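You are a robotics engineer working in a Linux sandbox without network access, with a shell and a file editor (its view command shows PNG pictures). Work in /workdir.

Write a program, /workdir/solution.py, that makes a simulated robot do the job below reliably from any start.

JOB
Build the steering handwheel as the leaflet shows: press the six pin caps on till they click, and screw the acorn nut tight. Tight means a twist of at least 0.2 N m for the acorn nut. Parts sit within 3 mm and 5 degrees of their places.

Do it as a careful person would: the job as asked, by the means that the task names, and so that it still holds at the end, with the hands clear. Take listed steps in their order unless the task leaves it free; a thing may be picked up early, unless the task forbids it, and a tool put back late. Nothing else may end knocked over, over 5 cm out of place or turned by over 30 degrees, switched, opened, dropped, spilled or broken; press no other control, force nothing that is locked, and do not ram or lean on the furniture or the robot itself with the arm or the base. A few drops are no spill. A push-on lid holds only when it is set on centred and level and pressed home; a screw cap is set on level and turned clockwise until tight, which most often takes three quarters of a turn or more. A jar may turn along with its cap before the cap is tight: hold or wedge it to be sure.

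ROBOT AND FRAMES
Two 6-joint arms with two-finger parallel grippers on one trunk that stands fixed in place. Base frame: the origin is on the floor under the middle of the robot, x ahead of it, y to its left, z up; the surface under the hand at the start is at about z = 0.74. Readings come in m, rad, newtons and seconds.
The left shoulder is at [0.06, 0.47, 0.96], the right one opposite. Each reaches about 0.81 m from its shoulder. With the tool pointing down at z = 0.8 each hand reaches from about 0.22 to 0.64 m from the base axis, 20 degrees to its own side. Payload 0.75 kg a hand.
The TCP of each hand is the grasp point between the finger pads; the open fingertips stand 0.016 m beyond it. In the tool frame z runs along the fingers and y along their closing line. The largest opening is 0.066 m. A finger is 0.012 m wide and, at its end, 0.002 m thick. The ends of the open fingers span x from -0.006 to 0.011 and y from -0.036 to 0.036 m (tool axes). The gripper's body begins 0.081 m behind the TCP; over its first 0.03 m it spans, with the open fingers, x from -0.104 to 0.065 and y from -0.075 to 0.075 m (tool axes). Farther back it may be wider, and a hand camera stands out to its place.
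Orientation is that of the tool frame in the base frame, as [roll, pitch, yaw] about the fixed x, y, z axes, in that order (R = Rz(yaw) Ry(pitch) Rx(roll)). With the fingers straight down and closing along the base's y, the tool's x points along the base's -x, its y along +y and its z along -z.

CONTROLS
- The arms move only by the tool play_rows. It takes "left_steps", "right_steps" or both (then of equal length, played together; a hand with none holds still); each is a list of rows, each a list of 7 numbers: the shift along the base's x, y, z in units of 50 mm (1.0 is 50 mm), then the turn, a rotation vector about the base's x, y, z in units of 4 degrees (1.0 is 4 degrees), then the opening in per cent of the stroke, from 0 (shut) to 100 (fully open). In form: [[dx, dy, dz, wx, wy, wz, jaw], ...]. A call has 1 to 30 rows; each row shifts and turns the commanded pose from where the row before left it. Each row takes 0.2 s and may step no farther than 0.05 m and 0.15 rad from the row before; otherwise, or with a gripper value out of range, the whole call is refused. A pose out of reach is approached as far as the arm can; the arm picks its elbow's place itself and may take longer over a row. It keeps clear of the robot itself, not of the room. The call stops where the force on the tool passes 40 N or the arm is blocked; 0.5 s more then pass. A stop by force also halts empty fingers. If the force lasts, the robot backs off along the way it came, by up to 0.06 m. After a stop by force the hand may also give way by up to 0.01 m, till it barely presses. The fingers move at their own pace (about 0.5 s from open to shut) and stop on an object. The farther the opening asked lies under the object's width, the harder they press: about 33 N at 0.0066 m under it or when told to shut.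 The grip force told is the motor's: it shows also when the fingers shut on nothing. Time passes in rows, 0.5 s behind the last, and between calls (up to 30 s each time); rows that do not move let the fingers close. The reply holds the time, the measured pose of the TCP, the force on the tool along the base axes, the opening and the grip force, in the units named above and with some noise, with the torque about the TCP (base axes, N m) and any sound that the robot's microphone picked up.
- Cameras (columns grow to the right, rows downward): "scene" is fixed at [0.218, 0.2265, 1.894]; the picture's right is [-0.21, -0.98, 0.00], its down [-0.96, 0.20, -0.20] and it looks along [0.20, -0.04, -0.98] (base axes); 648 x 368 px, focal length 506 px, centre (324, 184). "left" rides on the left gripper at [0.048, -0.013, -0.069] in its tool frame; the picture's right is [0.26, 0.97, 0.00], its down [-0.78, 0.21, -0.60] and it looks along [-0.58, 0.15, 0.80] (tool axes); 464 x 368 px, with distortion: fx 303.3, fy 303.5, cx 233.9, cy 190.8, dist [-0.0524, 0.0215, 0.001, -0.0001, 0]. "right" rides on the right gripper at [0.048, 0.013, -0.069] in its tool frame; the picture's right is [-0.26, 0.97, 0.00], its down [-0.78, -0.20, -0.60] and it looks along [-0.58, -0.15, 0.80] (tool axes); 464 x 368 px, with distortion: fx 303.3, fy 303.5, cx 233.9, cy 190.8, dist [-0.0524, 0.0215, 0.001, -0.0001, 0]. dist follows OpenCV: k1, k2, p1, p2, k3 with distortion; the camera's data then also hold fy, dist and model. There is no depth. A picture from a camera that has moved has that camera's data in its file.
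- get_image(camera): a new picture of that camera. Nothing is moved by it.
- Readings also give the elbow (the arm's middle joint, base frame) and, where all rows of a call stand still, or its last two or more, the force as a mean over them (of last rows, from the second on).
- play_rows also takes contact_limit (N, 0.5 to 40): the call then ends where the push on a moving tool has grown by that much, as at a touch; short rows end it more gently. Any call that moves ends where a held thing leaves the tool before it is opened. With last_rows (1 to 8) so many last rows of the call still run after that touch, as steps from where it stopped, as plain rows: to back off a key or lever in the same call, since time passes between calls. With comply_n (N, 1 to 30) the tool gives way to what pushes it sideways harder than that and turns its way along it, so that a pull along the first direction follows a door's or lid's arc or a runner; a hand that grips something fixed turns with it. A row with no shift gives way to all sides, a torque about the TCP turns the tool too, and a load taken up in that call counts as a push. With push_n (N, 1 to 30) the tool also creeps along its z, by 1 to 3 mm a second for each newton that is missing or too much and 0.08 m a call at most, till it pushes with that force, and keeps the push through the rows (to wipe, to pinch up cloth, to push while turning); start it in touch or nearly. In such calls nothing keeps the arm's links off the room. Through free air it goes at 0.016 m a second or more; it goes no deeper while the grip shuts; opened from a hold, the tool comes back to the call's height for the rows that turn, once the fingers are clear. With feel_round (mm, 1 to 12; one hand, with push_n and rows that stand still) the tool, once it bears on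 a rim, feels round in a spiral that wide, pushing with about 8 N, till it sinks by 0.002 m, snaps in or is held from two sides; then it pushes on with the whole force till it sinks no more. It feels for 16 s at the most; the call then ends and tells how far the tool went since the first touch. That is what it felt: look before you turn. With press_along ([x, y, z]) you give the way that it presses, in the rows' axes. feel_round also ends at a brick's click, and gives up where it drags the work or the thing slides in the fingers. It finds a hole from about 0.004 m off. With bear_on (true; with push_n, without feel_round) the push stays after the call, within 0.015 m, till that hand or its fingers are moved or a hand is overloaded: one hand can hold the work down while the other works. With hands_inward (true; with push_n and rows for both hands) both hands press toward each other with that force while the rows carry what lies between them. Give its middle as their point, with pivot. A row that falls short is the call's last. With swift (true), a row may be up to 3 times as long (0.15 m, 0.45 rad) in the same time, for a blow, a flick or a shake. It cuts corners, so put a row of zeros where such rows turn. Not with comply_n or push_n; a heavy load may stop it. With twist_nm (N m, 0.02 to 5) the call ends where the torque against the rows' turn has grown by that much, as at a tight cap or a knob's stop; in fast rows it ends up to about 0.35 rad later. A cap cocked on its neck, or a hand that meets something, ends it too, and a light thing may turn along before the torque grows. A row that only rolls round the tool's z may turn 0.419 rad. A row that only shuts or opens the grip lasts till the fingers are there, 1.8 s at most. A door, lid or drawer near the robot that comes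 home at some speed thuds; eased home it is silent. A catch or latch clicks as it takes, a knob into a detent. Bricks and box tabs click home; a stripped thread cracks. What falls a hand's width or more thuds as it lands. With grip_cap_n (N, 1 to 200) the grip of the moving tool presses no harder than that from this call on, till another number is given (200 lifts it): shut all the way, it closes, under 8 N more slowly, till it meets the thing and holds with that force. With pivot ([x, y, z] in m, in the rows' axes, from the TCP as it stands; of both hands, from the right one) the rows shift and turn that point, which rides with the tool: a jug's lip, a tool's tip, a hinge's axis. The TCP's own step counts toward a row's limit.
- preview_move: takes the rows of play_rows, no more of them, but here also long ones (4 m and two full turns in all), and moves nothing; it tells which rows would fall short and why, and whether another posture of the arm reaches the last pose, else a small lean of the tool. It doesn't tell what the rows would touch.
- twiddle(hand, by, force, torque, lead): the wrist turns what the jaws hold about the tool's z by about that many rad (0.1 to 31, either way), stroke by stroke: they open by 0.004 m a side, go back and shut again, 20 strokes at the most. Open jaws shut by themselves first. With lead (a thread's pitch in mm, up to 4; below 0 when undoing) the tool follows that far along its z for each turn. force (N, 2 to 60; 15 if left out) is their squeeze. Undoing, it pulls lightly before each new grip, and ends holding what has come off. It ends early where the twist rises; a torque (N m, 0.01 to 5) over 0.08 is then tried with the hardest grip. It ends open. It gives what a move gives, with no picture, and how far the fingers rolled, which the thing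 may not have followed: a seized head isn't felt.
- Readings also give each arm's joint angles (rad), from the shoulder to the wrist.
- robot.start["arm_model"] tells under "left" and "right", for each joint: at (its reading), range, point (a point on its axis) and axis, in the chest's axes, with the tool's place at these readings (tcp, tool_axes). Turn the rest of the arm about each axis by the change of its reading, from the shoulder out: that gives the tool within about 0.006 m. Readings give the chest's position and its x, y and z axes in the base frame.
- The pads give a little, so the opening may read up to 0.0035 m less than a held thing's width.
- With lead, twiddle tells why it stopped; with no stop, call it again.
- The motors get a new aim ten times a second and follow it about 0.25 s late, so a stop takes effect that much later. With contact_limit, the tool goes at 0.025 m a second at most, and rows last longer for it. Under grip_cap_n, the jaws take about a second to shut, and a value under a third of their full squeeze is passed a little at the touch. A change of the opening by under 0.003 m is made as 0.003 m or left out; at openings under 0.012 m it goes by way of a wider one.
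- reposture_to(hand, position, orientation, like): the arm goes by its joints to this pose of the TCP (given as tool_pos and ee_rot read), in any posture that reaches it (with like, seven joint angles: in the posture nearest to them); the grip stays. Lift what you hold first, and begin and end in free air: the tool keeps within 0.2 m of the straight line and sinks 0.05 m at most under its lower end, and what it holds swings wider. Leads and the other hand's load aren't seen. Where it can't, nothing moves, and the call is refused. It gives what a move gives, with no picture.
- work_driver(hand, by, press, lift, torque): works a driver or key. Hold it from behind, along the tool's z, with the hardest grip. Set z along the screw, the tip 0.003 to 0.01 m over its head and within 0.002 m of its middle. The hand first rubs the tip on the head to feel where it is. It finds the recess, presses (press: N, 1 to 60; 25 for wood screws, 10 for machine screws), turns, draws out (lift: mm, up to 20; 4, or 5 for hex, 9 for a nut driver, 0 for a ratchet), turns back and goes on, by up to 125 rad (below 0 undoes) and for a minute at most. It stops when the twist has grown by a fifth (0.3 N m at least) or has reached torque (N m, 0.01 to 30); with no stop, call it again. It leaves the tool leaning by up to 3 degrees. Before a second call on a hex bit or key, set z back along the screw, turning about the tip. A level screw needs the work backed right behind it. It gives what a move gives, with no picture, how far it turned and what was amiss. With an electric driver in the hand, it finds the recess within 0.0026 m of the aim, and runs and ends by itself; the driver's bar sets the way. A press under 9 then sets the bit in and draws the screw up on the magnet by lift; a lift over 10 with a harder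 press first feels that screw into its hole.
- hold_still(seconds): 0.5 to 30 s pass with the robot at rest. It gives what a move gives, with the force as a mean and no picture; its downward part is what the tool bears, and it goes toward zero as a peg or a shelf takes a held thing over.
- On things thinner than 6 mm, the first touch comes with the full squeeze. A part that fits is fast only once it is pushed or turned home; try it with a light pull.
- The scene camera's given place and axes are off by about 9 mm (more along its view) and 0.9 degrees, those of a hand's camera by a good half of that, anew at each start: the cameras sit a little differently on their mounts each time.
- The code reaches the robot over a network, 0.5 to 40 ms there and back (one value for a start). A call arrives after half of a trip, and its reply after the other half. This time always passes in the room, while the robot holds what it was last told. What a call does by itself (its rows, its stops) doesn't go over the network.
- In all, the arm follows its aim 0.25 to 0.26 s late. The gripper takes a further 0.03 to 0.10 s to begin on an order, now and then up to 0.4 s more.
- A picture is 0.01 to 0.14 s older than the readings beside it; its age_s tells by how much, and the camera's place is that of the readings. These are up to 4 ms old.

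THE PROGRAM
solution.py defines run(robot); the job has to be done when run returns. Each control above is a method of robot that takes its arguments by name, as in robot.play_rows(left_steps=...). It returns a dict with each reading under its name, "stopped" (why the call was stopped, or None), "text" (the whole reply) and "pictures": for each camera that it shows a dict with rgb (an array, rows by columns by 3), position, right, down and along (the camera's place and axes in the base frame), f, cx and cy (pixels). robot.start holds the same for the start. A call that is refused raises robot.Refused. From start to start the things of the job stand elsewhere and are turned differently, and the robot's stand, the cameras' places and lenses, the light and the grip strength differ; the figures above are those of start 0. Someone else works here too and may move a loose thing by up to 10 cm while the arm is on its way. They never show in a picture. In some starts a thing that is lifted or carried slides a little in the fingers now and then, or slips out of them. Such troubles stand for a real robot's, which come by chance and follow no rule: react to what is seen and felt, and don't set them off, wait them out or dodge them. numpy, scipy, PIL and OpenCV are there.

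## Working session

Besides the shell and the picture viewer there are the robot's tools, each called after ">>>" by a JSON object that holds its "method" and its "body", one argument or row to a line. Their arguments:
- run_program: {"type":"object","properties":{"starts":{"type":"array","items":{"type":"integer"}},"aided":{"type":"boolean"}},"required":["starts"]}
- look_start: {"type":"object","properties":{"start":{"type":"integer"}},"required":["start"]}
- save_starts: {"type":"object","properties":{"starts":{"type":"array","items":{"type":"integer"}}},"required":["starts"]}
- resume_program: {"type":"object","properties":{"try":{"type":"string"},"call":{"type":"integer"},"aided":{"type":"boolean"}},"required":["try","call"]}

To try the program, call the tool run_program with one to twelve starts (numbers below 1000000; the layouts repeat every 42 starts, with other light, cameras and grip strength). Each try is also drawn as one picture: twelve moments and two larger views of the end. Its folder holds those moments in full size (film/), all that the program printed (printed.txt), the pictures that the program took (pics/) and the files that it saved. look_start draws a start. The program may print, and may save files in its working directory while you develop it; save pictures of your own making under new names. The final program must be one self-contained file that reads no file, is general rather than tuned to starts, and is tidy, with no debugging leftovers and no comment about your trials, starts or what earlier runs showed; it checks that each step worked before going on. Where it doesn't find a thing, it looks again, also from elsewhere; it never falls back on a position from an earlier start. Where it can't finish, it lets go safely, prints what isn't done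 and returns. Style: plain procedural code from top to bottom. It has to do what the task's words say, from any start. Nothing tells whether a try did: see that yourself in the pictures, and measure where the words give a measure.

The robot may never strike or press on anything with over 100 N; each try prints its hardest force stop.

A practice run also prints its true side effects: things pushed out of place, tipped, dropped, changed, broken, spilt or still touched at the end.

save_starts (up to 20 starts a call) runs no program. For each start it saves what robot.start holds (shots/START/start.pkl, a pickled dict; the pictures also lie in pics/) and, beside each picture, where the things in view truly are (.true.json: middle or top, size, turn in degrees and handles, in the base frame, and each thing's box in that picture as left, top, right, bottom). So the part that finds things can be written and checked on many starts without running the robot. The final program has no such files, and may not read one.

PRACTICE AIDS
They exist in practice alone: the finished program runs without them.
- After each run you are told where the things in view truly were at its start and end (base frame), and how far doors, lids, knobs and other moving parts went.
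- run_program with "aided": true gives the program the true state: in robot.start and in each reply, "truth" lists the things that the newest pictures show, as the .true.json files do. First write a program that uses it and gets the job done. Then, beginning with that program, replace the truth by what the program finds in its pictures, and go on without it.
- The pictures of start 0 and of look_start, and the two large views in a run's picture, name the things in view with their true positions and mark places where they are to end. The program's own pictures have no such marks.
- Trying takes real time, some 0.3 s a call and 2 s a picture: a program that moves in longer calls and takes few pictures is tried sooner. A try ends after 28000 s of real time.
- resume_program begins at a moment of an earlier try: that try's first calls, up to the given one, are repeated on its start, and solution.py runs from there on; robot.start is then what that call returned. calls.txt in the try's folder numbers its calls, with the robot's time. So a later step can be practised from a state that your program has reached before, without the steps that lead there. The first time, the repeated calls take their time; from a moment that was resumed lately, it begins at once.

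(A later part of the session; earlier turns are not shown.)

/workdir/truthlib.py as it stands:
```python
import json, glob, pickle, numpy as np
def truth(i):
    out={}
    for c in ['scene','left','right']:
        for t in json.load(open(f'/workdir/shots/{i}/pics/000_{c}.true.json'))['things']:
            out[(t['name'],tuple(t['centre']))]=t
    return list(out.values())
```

```bash
cd /workdir; cat dev/src/56_dropped.py dev/src/57_tracking.py dev/src/60_survey.py; cat dev/show.py dev/t60.py
```

```text
# ---------------------------------------------------------------- parts that have dropped onto others

# The range of each part's hue, in degrees. The nut has none.
HUES = {"ring": (0, 41), "spoke": (41, 63), "plate": (63, 110), "cap": (63, 110), "nut": None}
BENCH = grid((0.1, -0.9), (0.8, 0.9), 0.004)


def plan_of(kind):
    """Points that cover a part seen from above, and points closely round it."""
    cells = grid((-0.14, -0.14), (0.14, 0.14), 0.001)
    points = np.dstack([cells, np.full(cells.shape[:2], 0.003 if kind == "plate" else BOUNDS[kind][2] / 2)])
    solid = np.uint8(within([{"kind": kind, "pose": np.eye(4)}], points))
    depth, away = (cv2.distanceTransform(mask, cv2.DIST_L2, 3) for mask in (solid, 1 - solid))
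    chance = np.random.default_rng(0)
    masks = depth > (7 if kind == "ring" else 2), np.abs(away - 8) < 1
    return [chance.permutation(points[mask])[:150 if kind == "ring" else 60] for mask in masks]


PLANS = {kind: plan_of(kind) for kind in HUES}


def terrain(job):
    """How high the known things stand over each cell of the bench."""
    heights = REST_HEIGHT * (distance_to(job["rest"], BENCH) < -0.01)
    levels = np.arange(0.0005, 0.07, 0.001)
    for thing in everything(job):
        near = distance_to(footprint(thing), BENCH) < 0.002
        columns = np.pad(BENCH[near], ((0, 0), (0, 1)))[:, None] + (TABLE + levels[:, None]) * [0, 0, 1]
        heights[near] = np.maximum(heights[near], (within([thing], columns) * levels).max(1))
    return np.float32(heights)


def settled(heights, kind, spots):
    """The poses in which a part comes to rest when it is lowered at these x, y and yaw."""
    points, turns = PLANS[kind][0], Rotation.from_euler("z", spots[:, 2:]).as_matrix()
    cells = ((points @ turns.transpose(0, 2, 1))[..., :2] + spots[:, None, :2] - BENCH[0, 0]) / 0.004
    under, can_tilt = sample(heights, cells[..., ::-1], cv2.INTER_NEAREST), np.array(BOUNDS[kind][:2]) > 0.02
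    slopes = np.unique(grid((-0.48, -0.48), (0.5, 0.5), 0.08).reshape(-1, 2) * can_tilt, axis=0)
    lifts = (under[:, None] - np.float32(slopes @ points[:, :2].T)).max(2)
    best = (lifts + 0.003 * np.abs(slopes).sum(1)).argmin(1)
    tilts = Rotation.from_rotvec(np.arctan(slopes[best]) @ [[0, -1, 0], [1, 0, 0]]).as_matrix()
    poses = np.tile(np.eye(4), (len(spots), 1, 1))
    poses[:, :3, :3], poses[:, :3, 3] = turns @ tilts, np.c_[spots[:, :2], TABLE + lifts[np.arange(len(best)), best]]
    return poses


def colour_of(job, view, kind):
    """How much each pixel has the colour of a kind of part, and how much of that no known thing accounts for."""
    coloured, known = tints(view)[..., 0], np.zeros(view["open"].shape, np.uint8)
    like = coloured * (view["hue"] > HUES[kind][0]) * (view["hue"] < HUES[kind][1]) if HUES[kind] else 1 - coloured
    rim_and_hub = [{"kind": twin, "pose": raised(job["frame"]["pose"], 0.016)} for twin in ("ring", "plate")]
    for thing in job["things"] + rim_and_hub:
        if HUES[thing["kind"]] == HUES[kind]:
            points = placed(inverse(view["pose"]) @ body_pose(thing), PLANS[thing["kind"]][0])
            for pixel, depth in zip(np.clip(project(view, points), -999, 9999), np.maximum(points[:, 2], 0.05)):
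                cv2.circle(known, pixel.astype(int).tolist(), int(0.01 * view["lens"][0, 0] / depth), 1, -1)
    return np.float32(np.dstack([like, like * (1 - known), np.ones_like(like)]) * view["open"][..., None])


def colour_match(view, colour, kind, poses):
    """How well a part at each of these poses would account for the patches of its colour."""
    seen = inverse(view["pose"]) @ poses
    inner, outer = (sample(colour, project(view, points @ seen[:, :3, :3].transpose(0, 2, 1) + seen[:, None, :3, 3]))
                    .mean(1).T for points in PLANS[kind])
    return (inner[0] + inner[1] - 1.4 * outer[1]) / 2 / np.maximum(inner[2], 0.75)


def perches(job, view, kind):
    """The likeliest poses of a part that lies on other things."""
    colour, heights, chance, count = colour_of(job, view, kind), terrain(job), job["chance"], 3000
    rows, columns = np.nonzero(colour[..., 1] > 0.5)
    if not len(rows):
        return []
    chosen, eye = chance.integers(len(rows), size=count), view["pose"][:3, 3]
    rays = np.c_[columns[chosen], rows[chosen], np.ones(count)] @ np.linalg.inv(view["lens"]).T @ view["pose"][:3, :3].T
    drops, yaws = TABLE + chance.uniform(0, 0.05, (count, 1)) - eye[2], chance.uniform(-np.pi, np.pi, count)
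    own = Rotation.from_euler("z", yaws[:, None]).apply(chance.choice(PLANS[kind][0], count))
    spots = np.c_[(eye + rays * drops / np.minimum(rays[:, 2:], -0.3) - own)[:, :2], yaws]
    for scale in (1.0, 0.4, 0.0):
        poses = settled(heights, kind, spots)
        in_wheel = distance_to(footprint(job["frame"]), spots) < 0
        off_the_mat = (poses[:, 2, 3] > TABLE + 0.002) | (kind == "ring") | (in_wheel & (kind == "cap"))
        score, best = colour_match(view, colour, kind, poses) * off_the_mat, []
        while len(best) < 2 + 20 * scale and score.max() > 0.6 - 0.3 * scale:
            best.append(score.argmax())
            score[np.linalg.norm((spots - spots[best[-1]]) * [1, 1, 0.05 * (kind == "spoke")], axis=1) < 0.012] = 0
        if not best:
            return []
        spots = np.resize(spots[best], (1000, 3)) + scale * chance.normal(size=(1000, 3)) * [0.006, 0.006, 4 * DEG]
    end_for_end = [level(SPOKE_FOOT[0] + SPOKE_END, yaw=np.pi)] * (kind == "spoke")
    return [found @ flip for found in poses[best] for flip in [np.eye(4)] + end_for_end]


# ---------------------------------------------------------------- keeping track of things
# job["things"] lists the parts that lie loose or have a seat on the wheel; a held part is with its arm.
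# A loose part may have "fallen" on its side, and may be "perched" on other things.

ROUND, SMALL = ("cap", "plate"), ("cap", "nut")
# The share of its outline that has to match for a part to be followed, and to be taken as newly found.
FOLLOWED = {"spoke": 0.7, "ring": 0.68, "cap": 0.68, "plate": 0.62, "nut": 0.5}
FOUND = {"spoke": 0.74, "ring": 0.7, "cap": 0.75, "plate": 0.68, "nut": 0.67}
PADS = level(*TIP - [0, 0, 0.004])


def without(things, *left_out):
    return [thing for thing in things if not any(thing is member for member in left_out)]


def loose(job, kind=None):
    return [thing for thing in job["things"] if thing["seat"] is None and kind in (None, thing["kind"])]


def wheel_parts(job):
    """The frame and all that has been fitted to it."""
    fitted = without(job["things"], *loose(job))
    for thing in fitted:
        thing["pose"] = job["frame"]["pose"] @ thing["seat"]
    return [job["frame"]] + fitted


def everything(job):
    return wheel_parts(job) + loose(job)


def neighbours(job, group):
    """The other things that may hide a group from a camera."""
    near = [thing for thing in everything(job) if np.linalg.norm(gap(thing["pose"], group[0]["pose"])[:2]) < 0.27]
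    return without(near + [job[hand]["held"] for hand in HANDS if job[hand]["held"]], *group)


def flattened(matrix, height):
    return level(*matrix[:2, 3], height, yaw_of(matrix))


def merit_of(found):
    return found["share"] * min(1.0, found["matched"] / 25)


def shows_hole(view, spoke):
    points = placed(inverse(view["pose"]) @ spoke, np.array([(x, 0, SPOKE_SIDE) for x in (0, -0.01, 0.01)]))
    hole, *wood = sample(view["image"], project(view, points)[None])[0]
    return min(np.linalg.norm(hole - colour) / (np.linalg.norm(colour) + 1) for colour in wood) > 0.25


def fit_lying(job, view, thing, shift, turn):
    """Fits a loose part within a shift and turn of where it is expected. Returns its pose and the fit's merit."""
    kind, askew = thing["kind"], thing["perched"] and thing["kind"] not in SMALL
    rise, tilt = (shift, min(turn, 6 * DEG)) if askew else (0.001, 0.2 * DEG)
    turn = 0 if kind in ROUND and not thing["fallen"] else min(turn, 3 * DEG) if kind == "spoke" else turn
    found = fit(view, [thing], (shift, shift, rise, tilt, tilt, turn), neighbours(job, [thing]))
    wrong_side = kind == "spoke" and shows_hole(view, found["pose"]) == bool(thing["fallen"])
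    return (found["pose"] if askew else flattened(found["pose"], thing["pose"][2, 3]),
            merit_of(found) * (0.68 if wrong_side else 1))


def stands_out(job, view, thing):
    """How much a cap or the nut shows as a brass or a gleaming spot of its own on a plain ground."""
    eye, (_, radius, height) = view["pose"][:3, 3], BOUNDS[thing["kind"]]
    sight = placed(body_pose(thing), np.array([0, 0, height / 2])) - eye
    side = np.r_[heading(bearing(sight) + np.pi / 2), 0]
    circle = heading(np.arange(36) * 10 * DEG).T @ [side, np.cross(sight / np.linalg.norm(sight), side)]
    rays = sight + radius * np.array([0.3, 0.65, 1.6, 2.1])[:, None, None] * circle
    behind = eye + rays * (TABLE - eye[2]) / np.minimum(rays[..., 2:], -0.01)
    bare = in_sight(view, behind.reshape(-1, 3), neighbours(job, [thing])).reshape(4, -1)
    coloured, _, light = sample(tints(view), project(view, placed(inverse(view["pose"]), behind))).transpose(2, 0, 1)
    plain = bare & ((coloured < 0.4) | (thing["kind"] == "nut")) & (np.abs(light - np.roll(light, 1, 1)) < 0.1)
    own = coloured > 0.4 if thing["kind"] == "cap" else (coloured < 0.4) * min(1.0, np.ptp(light[:2]) / 0.6) / 1.4
    return min(1.0, 2 * (bare * own)[:2].mean() * plain[2:].sum() / max(bare[2:].sum(), 24))


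def recognise(job, view, thing, shift):
    """Fits a part that is only guessed at. Returns how much it looks like one."""
    kind = thing["kind"]
    thing["pose"], merit = fit_lying(job, view, thing, shift, 20 * DEG)
    if thing["perched"]:
        return merit * min(1.0, colour_match(view, colour_of(job, view, kind), kind, thing["pose"][None])[0] / 0.7)
    return merit * (stands_out(job, view, thing) if kind in SMALL else 1)


def postures(thing):
    """A part at its place in each way that it may lie after a fall."""
    kind, turns = thing["kind"], [0] if thing["kind"] == "spoke" else np.arange(12) * 30 * DEG
    ways = [(0, thing["pose"])] + [(fall, thing["pose"] @ level(yaw=turn)) for fall in FALLS[kind] for turn in turns]
    rolls = (0, 30 * DEG, -30 * DEG) if kind == "spoke" and thing["perched"] else (0,)
    return [{**thing, "fallen": fall, "pose": lying @ SPOKE_AXIS @ level(yaw=roll) @ inverse(SPOKE_AXIS)}
            for fall, lying in ways for roll in rolls]


def track(job, view, thing, shift, turn):
    """Follows a lying part. Returns whether it is still about there."""
    found, merit = fit_lying(job, view, thing, shift, turn)
    there = merit > FOLLOWED[thing["kind"]] - 0.1 * bool(thing["fallen"])
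    thing["pose"] = found if there else thing["pose"]
    return there


def fit_wheel(job, view, shift, turn):
    group = wheel_parts(job)
    found = fit(view, group, (shift, shift, 0.0007, 0.1 * DEG, 0.1 * DEG, turn), neighbours(job, group))
    return flattened(found["pose"], found["pose"][2, 3]), found["share"] * min(1.0, found["matched"] / 45)


def track_wheel(job, view, shift, turn):
    """Follows the wheel. Returns whether it is still about there."""
    frame, last = job["frame"], job["frame"]["pose"]
    frame["pose"], merit = fit_wheel(job, view, shift, turn)
    if merit < 0.76:
        again = fit_wheel(job, view, 0.005, 2.5 * DEG)
        frame["pose"], merit = again if again[1] > merit + 0.05 else (frame["pose"], merit)
    there = merit > (0.5 if np.linalg.norm(gap(frame["pose"], last) * [1, 1, 1, 0, 0, RIM_OUT]) < 0.003 else 0.6)
    frame["pose"] = frame["pose"] if there else last
    wheel_parts(job)
    return there


def find_wheel(job):
    """Looks for the wheel where it was and round about. Returns whether it was found."""
    frame, last = job["frame"], flattened(job["frame"]["pose"], TABLE)
    hand = nearer_hand(job, last[:3, 3])
    for hand, side in ((hand, 0), (other(hand), 0), (hand, 45), (hand, -45)):
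        view, fits = look_at(job, hand, last[:3, 3], 0.32, side), []
        spotted = spot_frame(view) if view else None
        turned_round = [] if spotted is None else [spotted @ level(yaw=k * SIXTH) for k in range(6)]
        for frame["pose"] in [last] + turned_round if view else []:
            found, merit = fit_wheel(job, view, 0.005, 2.5 * DEG)
            fits.append((merit - 0.01 * abs(wrapped(yaw_of(found) - yaw_of(last))), found))
        merit, frame["pose"] = max(fits + [(0.7, last)], key=lambda option: option[0])
        wheel_parts(job)
        if merit > 0.7:
            return True
    return False


def held_pose(arm):
    return tool_pose(arm) @ arm["hold"]


def track_held(job, view, hand, shift, turn):
    """Follows the part in a hand, which may have slid or swung between the pads. Returns whether it sits there."""
    arm = job[hand]
    thing, tool = arm["held"], view["tool"] if view["hand"] == hand else tool_pose(arm)
    thing["pose"], pads = tool @ arm["hold"], tool @ PADS
    edges = placed_edges(inverse(pads) @ thing["pose"], visible_edges(view, [thing]))
    if len(edges) < 16:
        return holding(job, hand)
    found = fit_edges(view, pads, edges, np.array([shift, 0.0004, shift, 0.3 * DEG, turn, 0.3 * DEG]))
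    if found["share"] > 0.56:
        thing["pose"] = found["pose"] @ inverse(pads) @ thing["pose"]
        arm["hold"] = inverse(tool) @ thing["pose"]
    return found["share"] > 0.56


# ---------------------------------------------------------------- finding the parts

COUNTS = {"ring": 1, "plate": 1, "spoke": 6, "cap": 6, "nut": 1}


def bar(turn, along, across):
    """The cells of two strips, on both sides of a line with this direction."""
    offsets = CELL * np.moveaxis(np.mgrid[-52:53, -52:53], 0, -1)
    length, width = np.abs(offsets @ heading(turn)), np.abs(offsets @ heading(turn + np.pi / 2))
    return np.float32((length >= along[0]) & (length <= along[1]) & (width >= across[0]) & (width <= across[1]))


def ring_guesses(view, cells):
    for cell in peaks(rim_score(*from_above(view, cells, REST_HEIGHT + RING_HEIGHT)), cells, 0.45, 0.15):
        yield level(*cells[cell], TABLE + REST_HEIGHT)


def spoke_guesses(view, cells):
    planes, shown = from_above(view, cells, SPOKE_SIDE / 2)
    turns = np.arange(0, 180, 6) * DEG
    scores = np.nan_to_num([mean_over(planes[..., 0], shown, bar(turn, (0, 0.08), (0, 0.007)), 0.7)
                            - mean_over(planes[..., 0], shown, bar(turn, (0, 0.08), (0.014, 0.02)), 0.4) / 2
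                            - np.nan_to_num(mean_over(planes[..., 0], shown, bar(turn, (0.09, 0.1), (0, 0.007)), 0.2),
                                            nan=0.5) / 2 for turn in turns])
    for cell in peaks(scores.max(0), cells, 0.6, 0.028):
        for turn in turns[scores[(slice(None), *cell)].argmax()] + np.array([0, np.pi]):
            yield level(*cells[cell], TABLE, turn) @ level(-(SPOKE_FOOT[0] + SPOKE_END) / 2)


def blob_guesses(view, cells, kind):
    _, radius, height = BOUNDS[kind]
    planes, shown = from_above(view, cells, PLATE_FLANGE if kind == "plate" else height / 2)
    core, around = band(0, radius - 0.001), band(radius + 0.006, radius + 0.012)
    coloured, brassy, light = np.moveaxis(planes, -1, 0)
    if kind == "nut":
        speckle = np.abs(light - cv2.GaussianBlur(light, (0, 0), 2))
        score = (mean_over(speckle, shown, core, 0.9) / (mean_over(speckle, shown, around) + 0.015) / 4
                 - 2 * mean_over(coloured, shown, core, 0.9))
    else:
        score = mean_over(coloured + brassy, shown, core, 0.7) / 2 - 0.7 * mean_over(coloured, shown, around)
    for cell in peaks(score, cells, 0.3, 2.5 * radius):
        yield level(*cells[cell], TABLE)


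def overlaps(thing, things):
    """Whether one of these things is where a part is thought to lie. A small one may lie inside the wheel."""
    if thing["perched"] or thing["kind"] in SMALL:
        return within(things, placed(thing["pose"], PLANS[thing["kind"]][0])).mean() > 0.2
    return any(apart(footprint(thing), footprint(old)) < -0.006 for old in things)


def spot_parts(job, view, kind):
    """What a view shows that may be a part of this kind and is not known yet."""
    cells, spotted, dropped = patch(view), [], job["last seen"] is not None
    lying = (ring_guesses(view, cells) if kind == "ring" else spoke_guesses(view, cells) if kind == "spoke"
             else blob_guesses(view, cells, kind))
    guesses = [(False, guess) for guess in lying]
    guesses += [(True, guess) for guess in perches(job, view, kind)] if dropped else []
    for perched, guess in guesses:
        thing = {"kind": kind, "pose": guess, "seat": None, "fallen": 0, "perched": perched}
        if guess[0, 3] < job["places"][0][0, 3] + 0.3 and not overlaps(thing, everything(job)):
            options = postures(thing) if dropped and kind not in SMALL else [thing]
            for option in options:
                option["merit"] = recognise(job, view, option, 0.004)
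            best = max(options, key=lambda option: option["merit"])
            spotted += [best] * int(best["merit"] > (0.42 if dropped and kind in SMALL else 0.52))
    return spotted


def confirm(job, thing, lenience=0.0):
    """Whether close looks show a part about where it is thought to be; they also tell how it lies."""
    kind, hand, options = thing["kind"], nearer_hand(job, thing["pose"][:3, 3]), []
    for side in (0, 90, -90):
        view = look_at(job, hand, thing["pose"][:3, 3], 0.28 if kind == "ring" else 0.18, side)
        if not view:
            return False
        if not options:
            centred = {**thing, "fallen": thing["fallen"] * (kind not in SMALL)}
            merit = recognise(job, view, centred, 0.006)
            doubtful = job["last seen"] is not None and merit > 0.3 and (merit < 0.92 or kind not in SMALL)
            options = [{**option, "merits": []} for option in (postures(centred) if doubtful else [centred])]
        for option in options:
            option["merits"] += [recognise(job, view, option, 0.0015)]
        best, *options = sorted(options, key=lambda option: -sum(option["merits"]))[:16]
        upward = body_pose(best)[:3, 2]
        rivals = [sum(option["merits"]) for option in options if body_pose(option)[:3, 2] @ upward < 0.8]
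        if max(best["merits"]) < 0.47:
            return False
        enough = FOUND[kind] - lenience * (intrusion(job, best["pose"][None, :3, 3]) == 0)
        if max(best["merits"]) > enough and (sum(best["merits"]) > max(rivals, default=0) + 0.12 or side < 0):
            thing.update(pose=best["pose"], fallen=best["fallen"])
            return True
        options.append(best)
    return False


def missing(job):
    return [kind for kind, count in COUNTS.items() if sum(thing["kind"] == kind for thing in job["things"]) < count]


def scan(job, spots, lenience=0.0):
    """Looks at these spots of the table and takes the missing parts that show there into the list."""
    views = [look_at(job, hand, spot, 0.28) for hand in HANDS for spot in spots if nearer_hand(job, spot) == hand]
    views = [view for view in views if view]
    for kind in missing(job):
        spotted = [thing for view in views for thing in spot_parts(job, view, kind)]
        for thing in spotted:
            thing["support"] = sum(max(0.0, twin["merit"] - 0.47) for twin in spotted
                                   if np.linalg.norm(gap(twin["pose"], thing["pose"])[:2]) < 0.012)
        refuted = []
        for thing in sorted(spotted, key=lambda thing: -thing["support"] - 5 * thing["merit"]):
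            if kind in missing(job) and not overlaps(thing, everything(job) + refuted):
                sure = thing["merit"] > 0.86 and thing["support"] > 0.75 and kind != "nut" and job["last seen"] is None
                (job["things"] if sure or confirm(job, thing, lenience) else refuted).append(thing)
    return views


def lookouts(job, offset):
    """Spots all over the near part of the table, in the order of a walk to and fro."""
    x, y = job["places"][0][:2, 3] + offset
    rows = [row for row in x + np.array([-0.3, -0.18, -0.06, 0.06]) if row > 0.24]
    return [np.array([row, column]) for number, column in enumerate(y + np.arange(0.525, -0.53, -0.15))
            for row in rows[::1 - 2 * (number % 2)]]


def search(job, near):
    """Looks for missing parts, first near a point and at last with less strictness. Returns whether all are known."""
    for offset, lenience in (((0.06, 0.075), 0.0), ((0.0, 0.0), 0.0), ((0.03, 0.04), 0.12)):
        spots = [np.array(near[:2])] + sorted(lookouts(job, offset), key=lambda spot: np.linalg.norm(spot - near[:2]))
        while missing(job) and spots:
            scan(job, spots[:3], lenience)
            del spots[:3]
    return not missing(job)


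def measure_room(job, views):
    """Finds the table's near, right and left edges, and how far back it is clear of the stands."""
    votes = np.zeros(BENCH.shape[:2])
    for view in views:
        planes, shown = from_above(view, BENCH, 0.0)
        votes += shown * np.where((planes[..., 0] < 0.3) & (planes[..., 2] > -0.7), 1, -1)
    discs = np.vstack([footprint(thing) for thing in everything(job)])
    low, high = (discs[:, :2] - discs[:, 2:]).min(0), (discs[:, :2] + discs[:, 2:]).max(0)
    table = (votes > 0) | ((BENCH > low) & (BENCH < high)).all(2)
    rows, columns = (np.flatnonzero((axis > a) & (axis < b))
                     for axis, a, b in zip((BENCH[:, 0, 0], BENCH[0, :, 1]), low, high))
    strips = (table[rows[0]::-1, columns].T, table[rows, columns[0]::-1], table[rows, columns[-1]:])
    widths = [0.004 * np.percentile(np.cumprod(strip, axis=1).sum(1) - 1, 40) for strip in strips]
    job["edges"] = low[0] - widths[0], low[1] - widths[1], high[1] + widths[2]
    for thing in everything(job):
        beside = 0.1 if thing["kind"] in ("spoke", "ring") else 0.03
        for x, y, radius in footprint(thing):
            aside = np.maximum(np.abs(ACROSS - y) - beside, 0)
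            behind = x + 0.015 + np.sqrt(np.maximum(radius ** 2 - aside ** 2, 0))
            job["back"] = np.where(aside < radius, np.maximum(job["back"], behind), job["back"])


def survey(job):
    """Finds all parts and takes the measure of the table. Returns whether all were found."""
    views = scan(job, lookouts(job, (0.0, 0.0)))
    if not search(job, job["frame"]["pose"][:2, 3]):
        return False
    job["rest"] = np.r_[loose(job, "ring")[0]["pose"][:2, 3], REST_RADIUS][None]
    measure_room(job, views)
    return True
import sys,re,glob
d=glob.glob('/workdir/runs/%s_start%s'%tuple(sys.argv[1].split(':')))[0]; L=open(d+'/log.txt').read().split('\n'); n=0
rng=[int(x) for x in sys.argv[2:4]]; quiet=len(sys.argv)>4; last=None
for l in L:
    if not l: continue
    note=l.startswith(' ')
    if not note: n=int(l.split()[0])
    s=re.sub(r' +',' ',l).replace('fit_part>','').replace('>move','').replace('[ ','[').replace('true-est','e').replace(' tilt 0','').replace('play ','').replace('-0. ','0 ').replace('0. ','0 ')
    s=re.sub(r'STOP stopped in row \d+ \(\w+ hand\): (.{0,42}).*',r'STOP \1',s)
    if rng:
        if rng[0]<=n<=rng[1] and ' get_ ' not in l and s!=last and (note or not quiet or 'STOP' in l or 'HEARD' in l): print(s[:140])
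        last=s
    elif ('STOP' in l and 'twist' not in l) or ('HEARD' in l and 'HEARD snap'!=l[l.index('HEARD'):].strip()) or (note and re.search(r'False|None|error ',l) and 'seat_error' not in l and not re.match(r' +(close_on|relocate|thread_on|pick)',l)) or 'seat_error' in l and 'None' in l or re.match(r' +thread_on False',l):
        print((str(n) if note else '')+s[:125])
from dbg import *
ims=[]
for a in sys.argv[1:]:
    import glob
    d=glob.glob('/workdir/runs/%s_start%s'%tuple(a.split(':')))[0]; job=pickle.load(open(d+'/job_end.pkl','rb'))
    print(a,'edges',np.round(job['edges'],3),'stations',np.round(job['stations'],3).tolist(),'frame',job['frame']['pose'][:2,3].round(3))
    for t in loose(job):
        if blocking(job,t) or remote(job,t) or t['fallen']: print('  ',t['kind'],t['pose'][:2,3].round(3),'block',blocking(job,t),'remote',remote(job,t),t['fallen'],[len(free_spots(job,h,t)) for h in HANDS])
    ims.append(draw(job,500))
cv2.imwrite('/tmp/m.png',np.vstack(ims))
```

View /workdir/runs/041_start84/film.png

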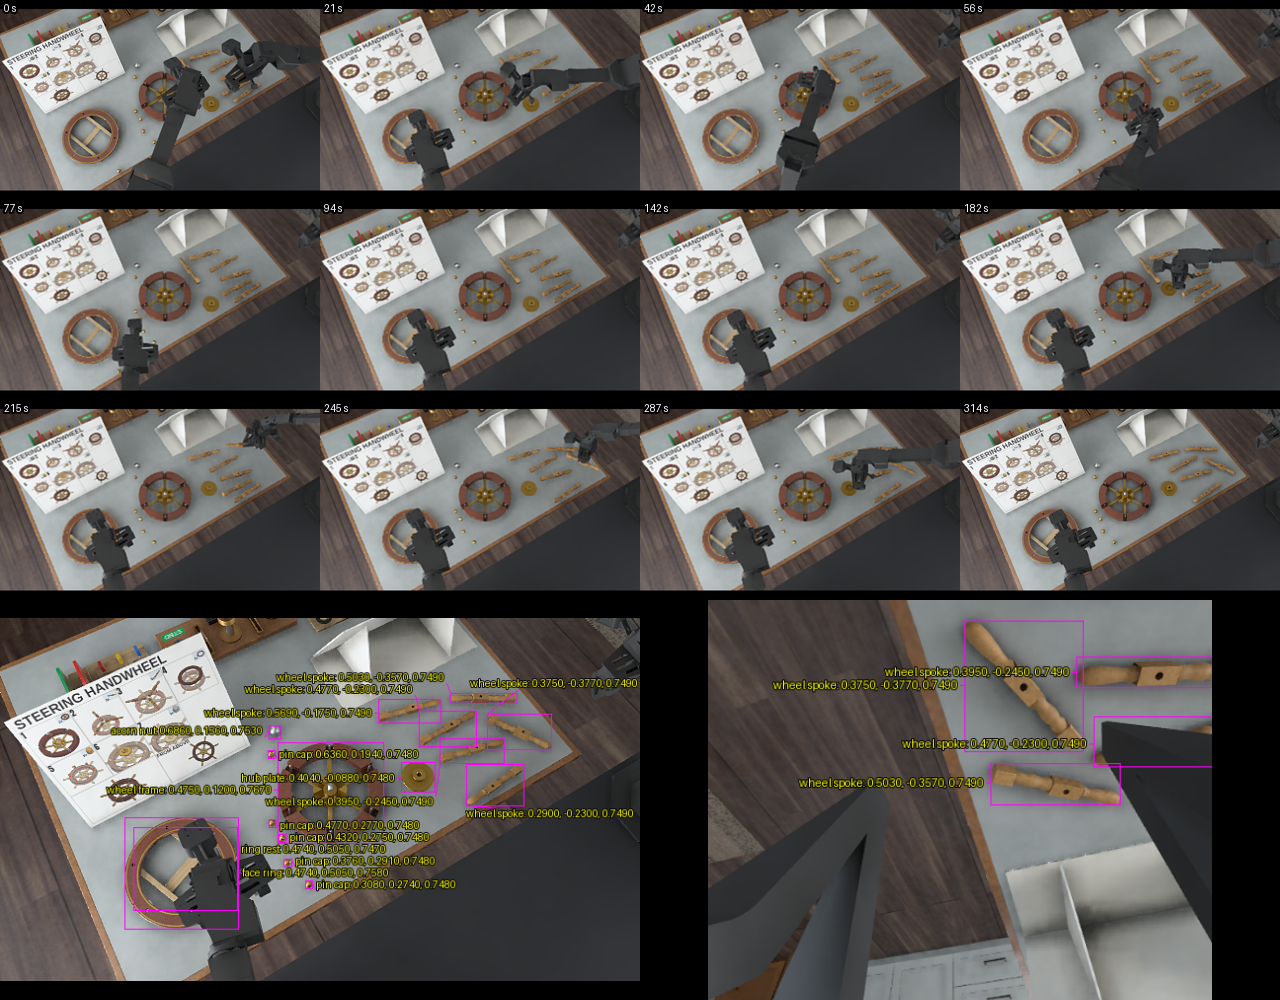

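```bash
cd /workdir/dev; python t60.py 041:84; python show.py 041:84 80 192 q | cut -c1-150 | head -70; cat t32.py
```

```text
041:84 edges [ 0.27 -0.46  0.71] stations [[0.37, 0.05], [0.37, -0.06]] frame [0.48 0.12]
   nut [0.69 0.16] block False remote True 0 [96, 96]
   plate [ 0.41 -0.09] block True remote False 0 [0, 0]
 confirm cap True q0.96 e [-1 -1 0] yaw -0
 confirm nut False q0.54 e [12 16 0] yaw 5
 confirm nut True q0.80 e [0 -3 0] yaw -0
 search True
 survey True
 track plate True #392 q0.93 n114 d[-2. -0.8 -0.6 0 0 0 ] e [-1 -1 0] yaw -0
 track plate False #393 q0.00 n0 d[0.1 0.5 -0.2 0 0 0 ] e [47 -26 0] yaw -0
 close_on False
 pick plate right False cost 0.2 lean 0
 relocate True
 confirm plate True q0.93 e [-3 -2 0] yaw -0
 search True
 track spoke True #402 q0.95 n169 d[-1.9 -1. 0.9 0 0 -0.1] e [0 -1 0] yaw -0
 track spoke True #403 q0.97 n173 d[0.5 0.1 0.7 -0.1 0 0 ] e [-1 -1 0] yaw -0
 descend [-0.2 -2.2 -1.8 0 ] F1
 close_on True
 pick spoke right True cost 1.0 lean 22
 descend [0 0 -0.4 -0.3] F2
 track spoke True #404 q0.98 n148 d[-0.2 1.1 1.5 0 0 -0.2] e [-2 -1 0] yaw 1
 relocate True
 track spoke True #405 q0.96 n131 d[0.9 -0.7 0.9 0 0 0 ] e [-2 -3 0] yaw -0
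 track spoke True #406 q0.95 n143 d[0.3 0 1. 0 0 -0.1] e [-2 -3 0] yaw -0
 descend [-0.3 -1.9 0.4 0.1] F1
 close_on True
 pick spoke right True cost 0.3 lean 10
 descend [1.8 0.7 0.7 0 ] F7
 track spoke True #407 q0.98 n151 d[-0.4 -0.1 1.7 0 0.1 0 ] e [-4 -2 0] yaw 0
 relocate True
 relocate False
 confirm plate True q0.93 e [-3 -2 0] yaw 0
 make_room False
 find_wheel True
 relocate False
 confirm plate True q0.93 e [-2 -2 0] yaw -0
 make_room False
 find_wheel True
 relocate False
 confirm plate True q0.98 e [-2 -2 0] yaw -0
 make_room False
 find_wheel True
 relocate False
 confirm plate True q0.93 e [-2 -2 0] yaw 0
 make_room False
 find_wheel True
"""planner dry run on the true layouts"""
from dbg import *
import truthlib, time
class R: pass
def dry(i,verbose=False):
    r=R(); r.start=pickle.load(open(f'/workdir/shots/{i}/start.pkl','rb')); job=lib.new_job(r); T=truthlib.truth(i)
    rng=np.random.default_rng(i)
    for h in HANDS: job[h]['bias']=rng.uniform(-1,1,size=6)*np.array([2,1,1,5.5,3,3])*DEG
    f=[t for t in T if t['name']=='wheel frame'][0]; job['places']=[truth_pose(f)]; cheat(job,T)
    job['rest']=np.r_[loose(job,'ring')[0]['pose'][:2,3],REST_RADIUS][None]
    measure_room(job,[]); n,a,b=job['edges']; fy=job['places'][0][1,3]; job['edges']=(n-.015,min(a-.02,fy-.56),max(b+.02,fy+.56))
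    log=[]
    def pick(job,way):
        job['things']=without(job['things'],way['thing']); job[way['hand']]['held']=way['thing']; lean=np.degrees(np.arccos(-way['approach'][2,2].clip(-1,1)))
        log.append('%s%s%s'%(way['hand'][0].upper(),way['thing']['kind'][0],'%d'%round(lean) if lean>1 else '')+('!%.1f'%way['cost'] if way['cost']>3 else '')); return True
    def put(job,h,goal): t=job[h]['held']; t['pose']=goal; job['things'].append(t); job[h]['held']=None
    def shift(job,yaw,leeway):
        for _ in range(10):
            ch=gap(level(*job['stations'][0],0,yaw),job['frame']['pose'])*[1,1,0,0,0,1]
            if np.hypot(*ch[:2])<leeway and abs(ch[5])<8*DEG: return True
            h,g,s=best_stroke(job,ch)
            if not h: log.append('NOSTROKE'); return False
            job['frame']['pose']=displaced(job['frame']['pose'],s*ch); lean=round(np.degrees(np.arccos(min(1,-g[2,2])))); log.append('~'+h[0]+('%d'%lean if lean else ''))
        return False
    lib.pick,lib.put_down,lib.shift_wheel,lib.missing=pick,put,shift,lambda j:[]
    choose_stations(job); st=list(job['stations']); t0=time.time()
    ok=lib.make_room(job); first=draw(job); log.append('|'); ok=ok and shift(job,yaw_of(job['frame']['pose']),.012)
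    for kind,slots in (('spoke',(0,2,4)),('spoke',(1,3,5)),('ring',(0,)),('cap',range(6)),('plate',(0,)),('nut',(0,))):
        if kind=='ring' and ok: del job['stations'][0]; log.append('|'); ok=lib.make_room(job) and shift(job,yaw_of(job['frame']['pose']),.012)
        while ok and open_slots(job,kind,slots) and loose(job,kind):
            sl=open_slots(job,kind,slots); ok=lib.make_room(job)
            h,th=min(itertools.product(fitters(job,kind),loose(job,kind)),key=lambda p:distance_from(job,p[0],p[1]['pose'][:3,3]))
            ok=ok and lib.present(job,h,kind,sl); way=plan_fitting(job,h,th,sl)
            if way['cost']==np.inf and kind!='ring' and log.count('re')<2: log.append('re'); lib.relocate(job,th); continue
            if way['cost']==np.inf: log.append('NOWAY'+kind); ok=False; break
            pick(job,way); th.update(seat=way['seat'],slot=way['slot']); job['things'].append(th); job[h]['held']=None
    cv2.imwrite(f'/tmp/plan{i}.png',first if ok else draw(job))
    print(i,'OK' if ok else 'FAIL',*['D%.0f/%.0f'%tuple(100*distance_from(job,h,q) for h in HANDS) for q in st],'%.0fs'%(time.time()-t0),' '.join(log),flush=True)
if __name__=='__main__':
    for i in sys.argv[1:]: dry(int(i))
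```

```bash
cd /workdir/dev; python show.py 041:85 835 990 q | cut -c1-150 | head -120
```

```text
 track_wheel True #586 q0.83 n817 d[0.1 0.1 0.1 0.1 -0.2 -0.1] e [6 1 -1] yaw 1
 seat_error cap [-0.5 0.2 1.6 -0.1 -0.8 0 ] #587 q0.85 n68 d[-0.5 0.2 1.6 -0.1 -0.8 0 ]
 on_seat True
 press_home True
 fasten cap True
 MARK 835 plate [0]
 make_room True
 shift_wheel True
 track plate True #588 q0.93 n112 d[-0.8 -0.2 -0.1 0 0 0 ] e [8 2 0] yaw 0
 track plate True #589 q0.99 n119 d[-0.1 0.1 -0.1 0 0.1 0 ] e [8 1 0] yaw 0
 descend [-2.6 0.6 0.2 0.1] F1
 close_on True
847 985s r pick p[336 -554 789] F[1 0 -2] w0.0 STOP the held thing left the tool; the commande
 pick plate right False cost 0.3 lean 0
 fit_part plate False
 MARK 849 plate [0]
 confirm plate True q0.99 e [8 2 0] yaw -0
 search True
 make_room True
 shift_wheel True
 track plate True #595 q0.98 n119 d[-0.6 0.6 -0.1 -0.1 0 0 ] e [8 2 0] yaw 0
 track plate True #596 q0.99 n116 d[0.1 0 -0.1 -0.1 0 0 ] e [8 2 0] yaw -0
 descend [-1.8 0.5 -0.6 -0.1] F1
 close_on True
 pick plate right True cost 0.4 lean 0
 track_held True #597 q0.95 n91 d[-0.5 -0.1 0 0.1 -0.1 0 ] e [5 1 0] yaw 0
 track_wheel True #599 q0.68 n219 d[0 0 0 0 0 -0.] e [6 0 0] yaw 1
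 descend [-0.8 0 -0.3 -0.3] F-2
 track_held True #600 q0.94 n92 d[0 0.1 -0.3 0 0.1 0 ] e [5 0 0] yaw -0
 track_wheel True #601 q0.79 n293 d[-0.2 0.1 -0.1 0 0 -0.1] e [6 0 0] yaw 1
 descend [-0.1 0.2 -0.2 -0.1] F-0
 descend [0.4 0 0.4 -0.1] F-2
 descend [0.1 -1. -0.2 -0.2] F0
 thread_on True
 track_wheel True #603 q0.76 n533 d[0 0 0 0 0 -0.] e [6 0 -1] yaw 1
 seat_error plate [-0.1 -0.7 -1.3 1.3 -0.2 0 ] #604 q0.96 n110 d[-0.1 -0.7 -1.3 1.3 -0.2 0 ]
 on_seat True
 fit_part plate True
 MARK 889 nut [0]
 make_room True
 shift_wheel True
 track nut False #605 q0.00 n0 d[0 0 0 0 0 0.] e [24 62 0] yaw -17 tilt 90
 close_on False
 pick nut right False cost 0.3 lean 0
 fit_part nut False
 MARK 894 nut [0]
 confirm nut False q0.42 e [6 -7 0] yaw -1 tilt 90
 confirm nut False q0.51 e [12 -6 0] yaw -4 tilt 90
 confirm nut False q0.49 e [-282 258 0] yaw -24 tilt 90
 confirm nut False q0.49 e [-287 12 0] yaw 17 tilt 90
 confirm nut False q0.46 e [-294 3 0] yaw -26 tilt 90
 confirm nut False q0.35 e [-238 251 0] yaw -19 tilt 90
 confirm nut False q0.45 e [-191 -325 0] yaw -6 tilt 90
 confirm nut False perched q0.61 e [119 -325 -34] yaw 29 tilt 90
 confirm nut False q0.46 e [-192 -341 0] yaw 4 tilt 90
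 confirm nut False perched q0.46 e [-40 -264 -34] yaw 14 tilt 90
 confirm nut False q0.84 e [-327 -431 0] yaw -0 tilt 90
 confirm nut True fallen90 q0.76 e [-330 -487 0] yaw -12 tilt 90
 search True
 relocate False
 make_room True
 fit_part nut False
 MARK 985 nut [0]
 relocate False
 make_room True
 fit_part nut False
 MARK 985 nut [0]
 relocate False
 make_room True
 fit_part nut False
 MARK 985 nut [0]
 relocate False
 make_room True
 fit_part nut False
 MARK 985 nut [0]
 relocate False
 make_room True
 fit_part nut False
 MARK 985 nut [0]
 relocate False
 make_room True
 fit_part nut False
 MARK 985 nut [0]
 relocate False
 make_room True
 fit_part nut False
 MARK 985 nut [0]
 relocate False
 make_room True
 fit_part nut False
```

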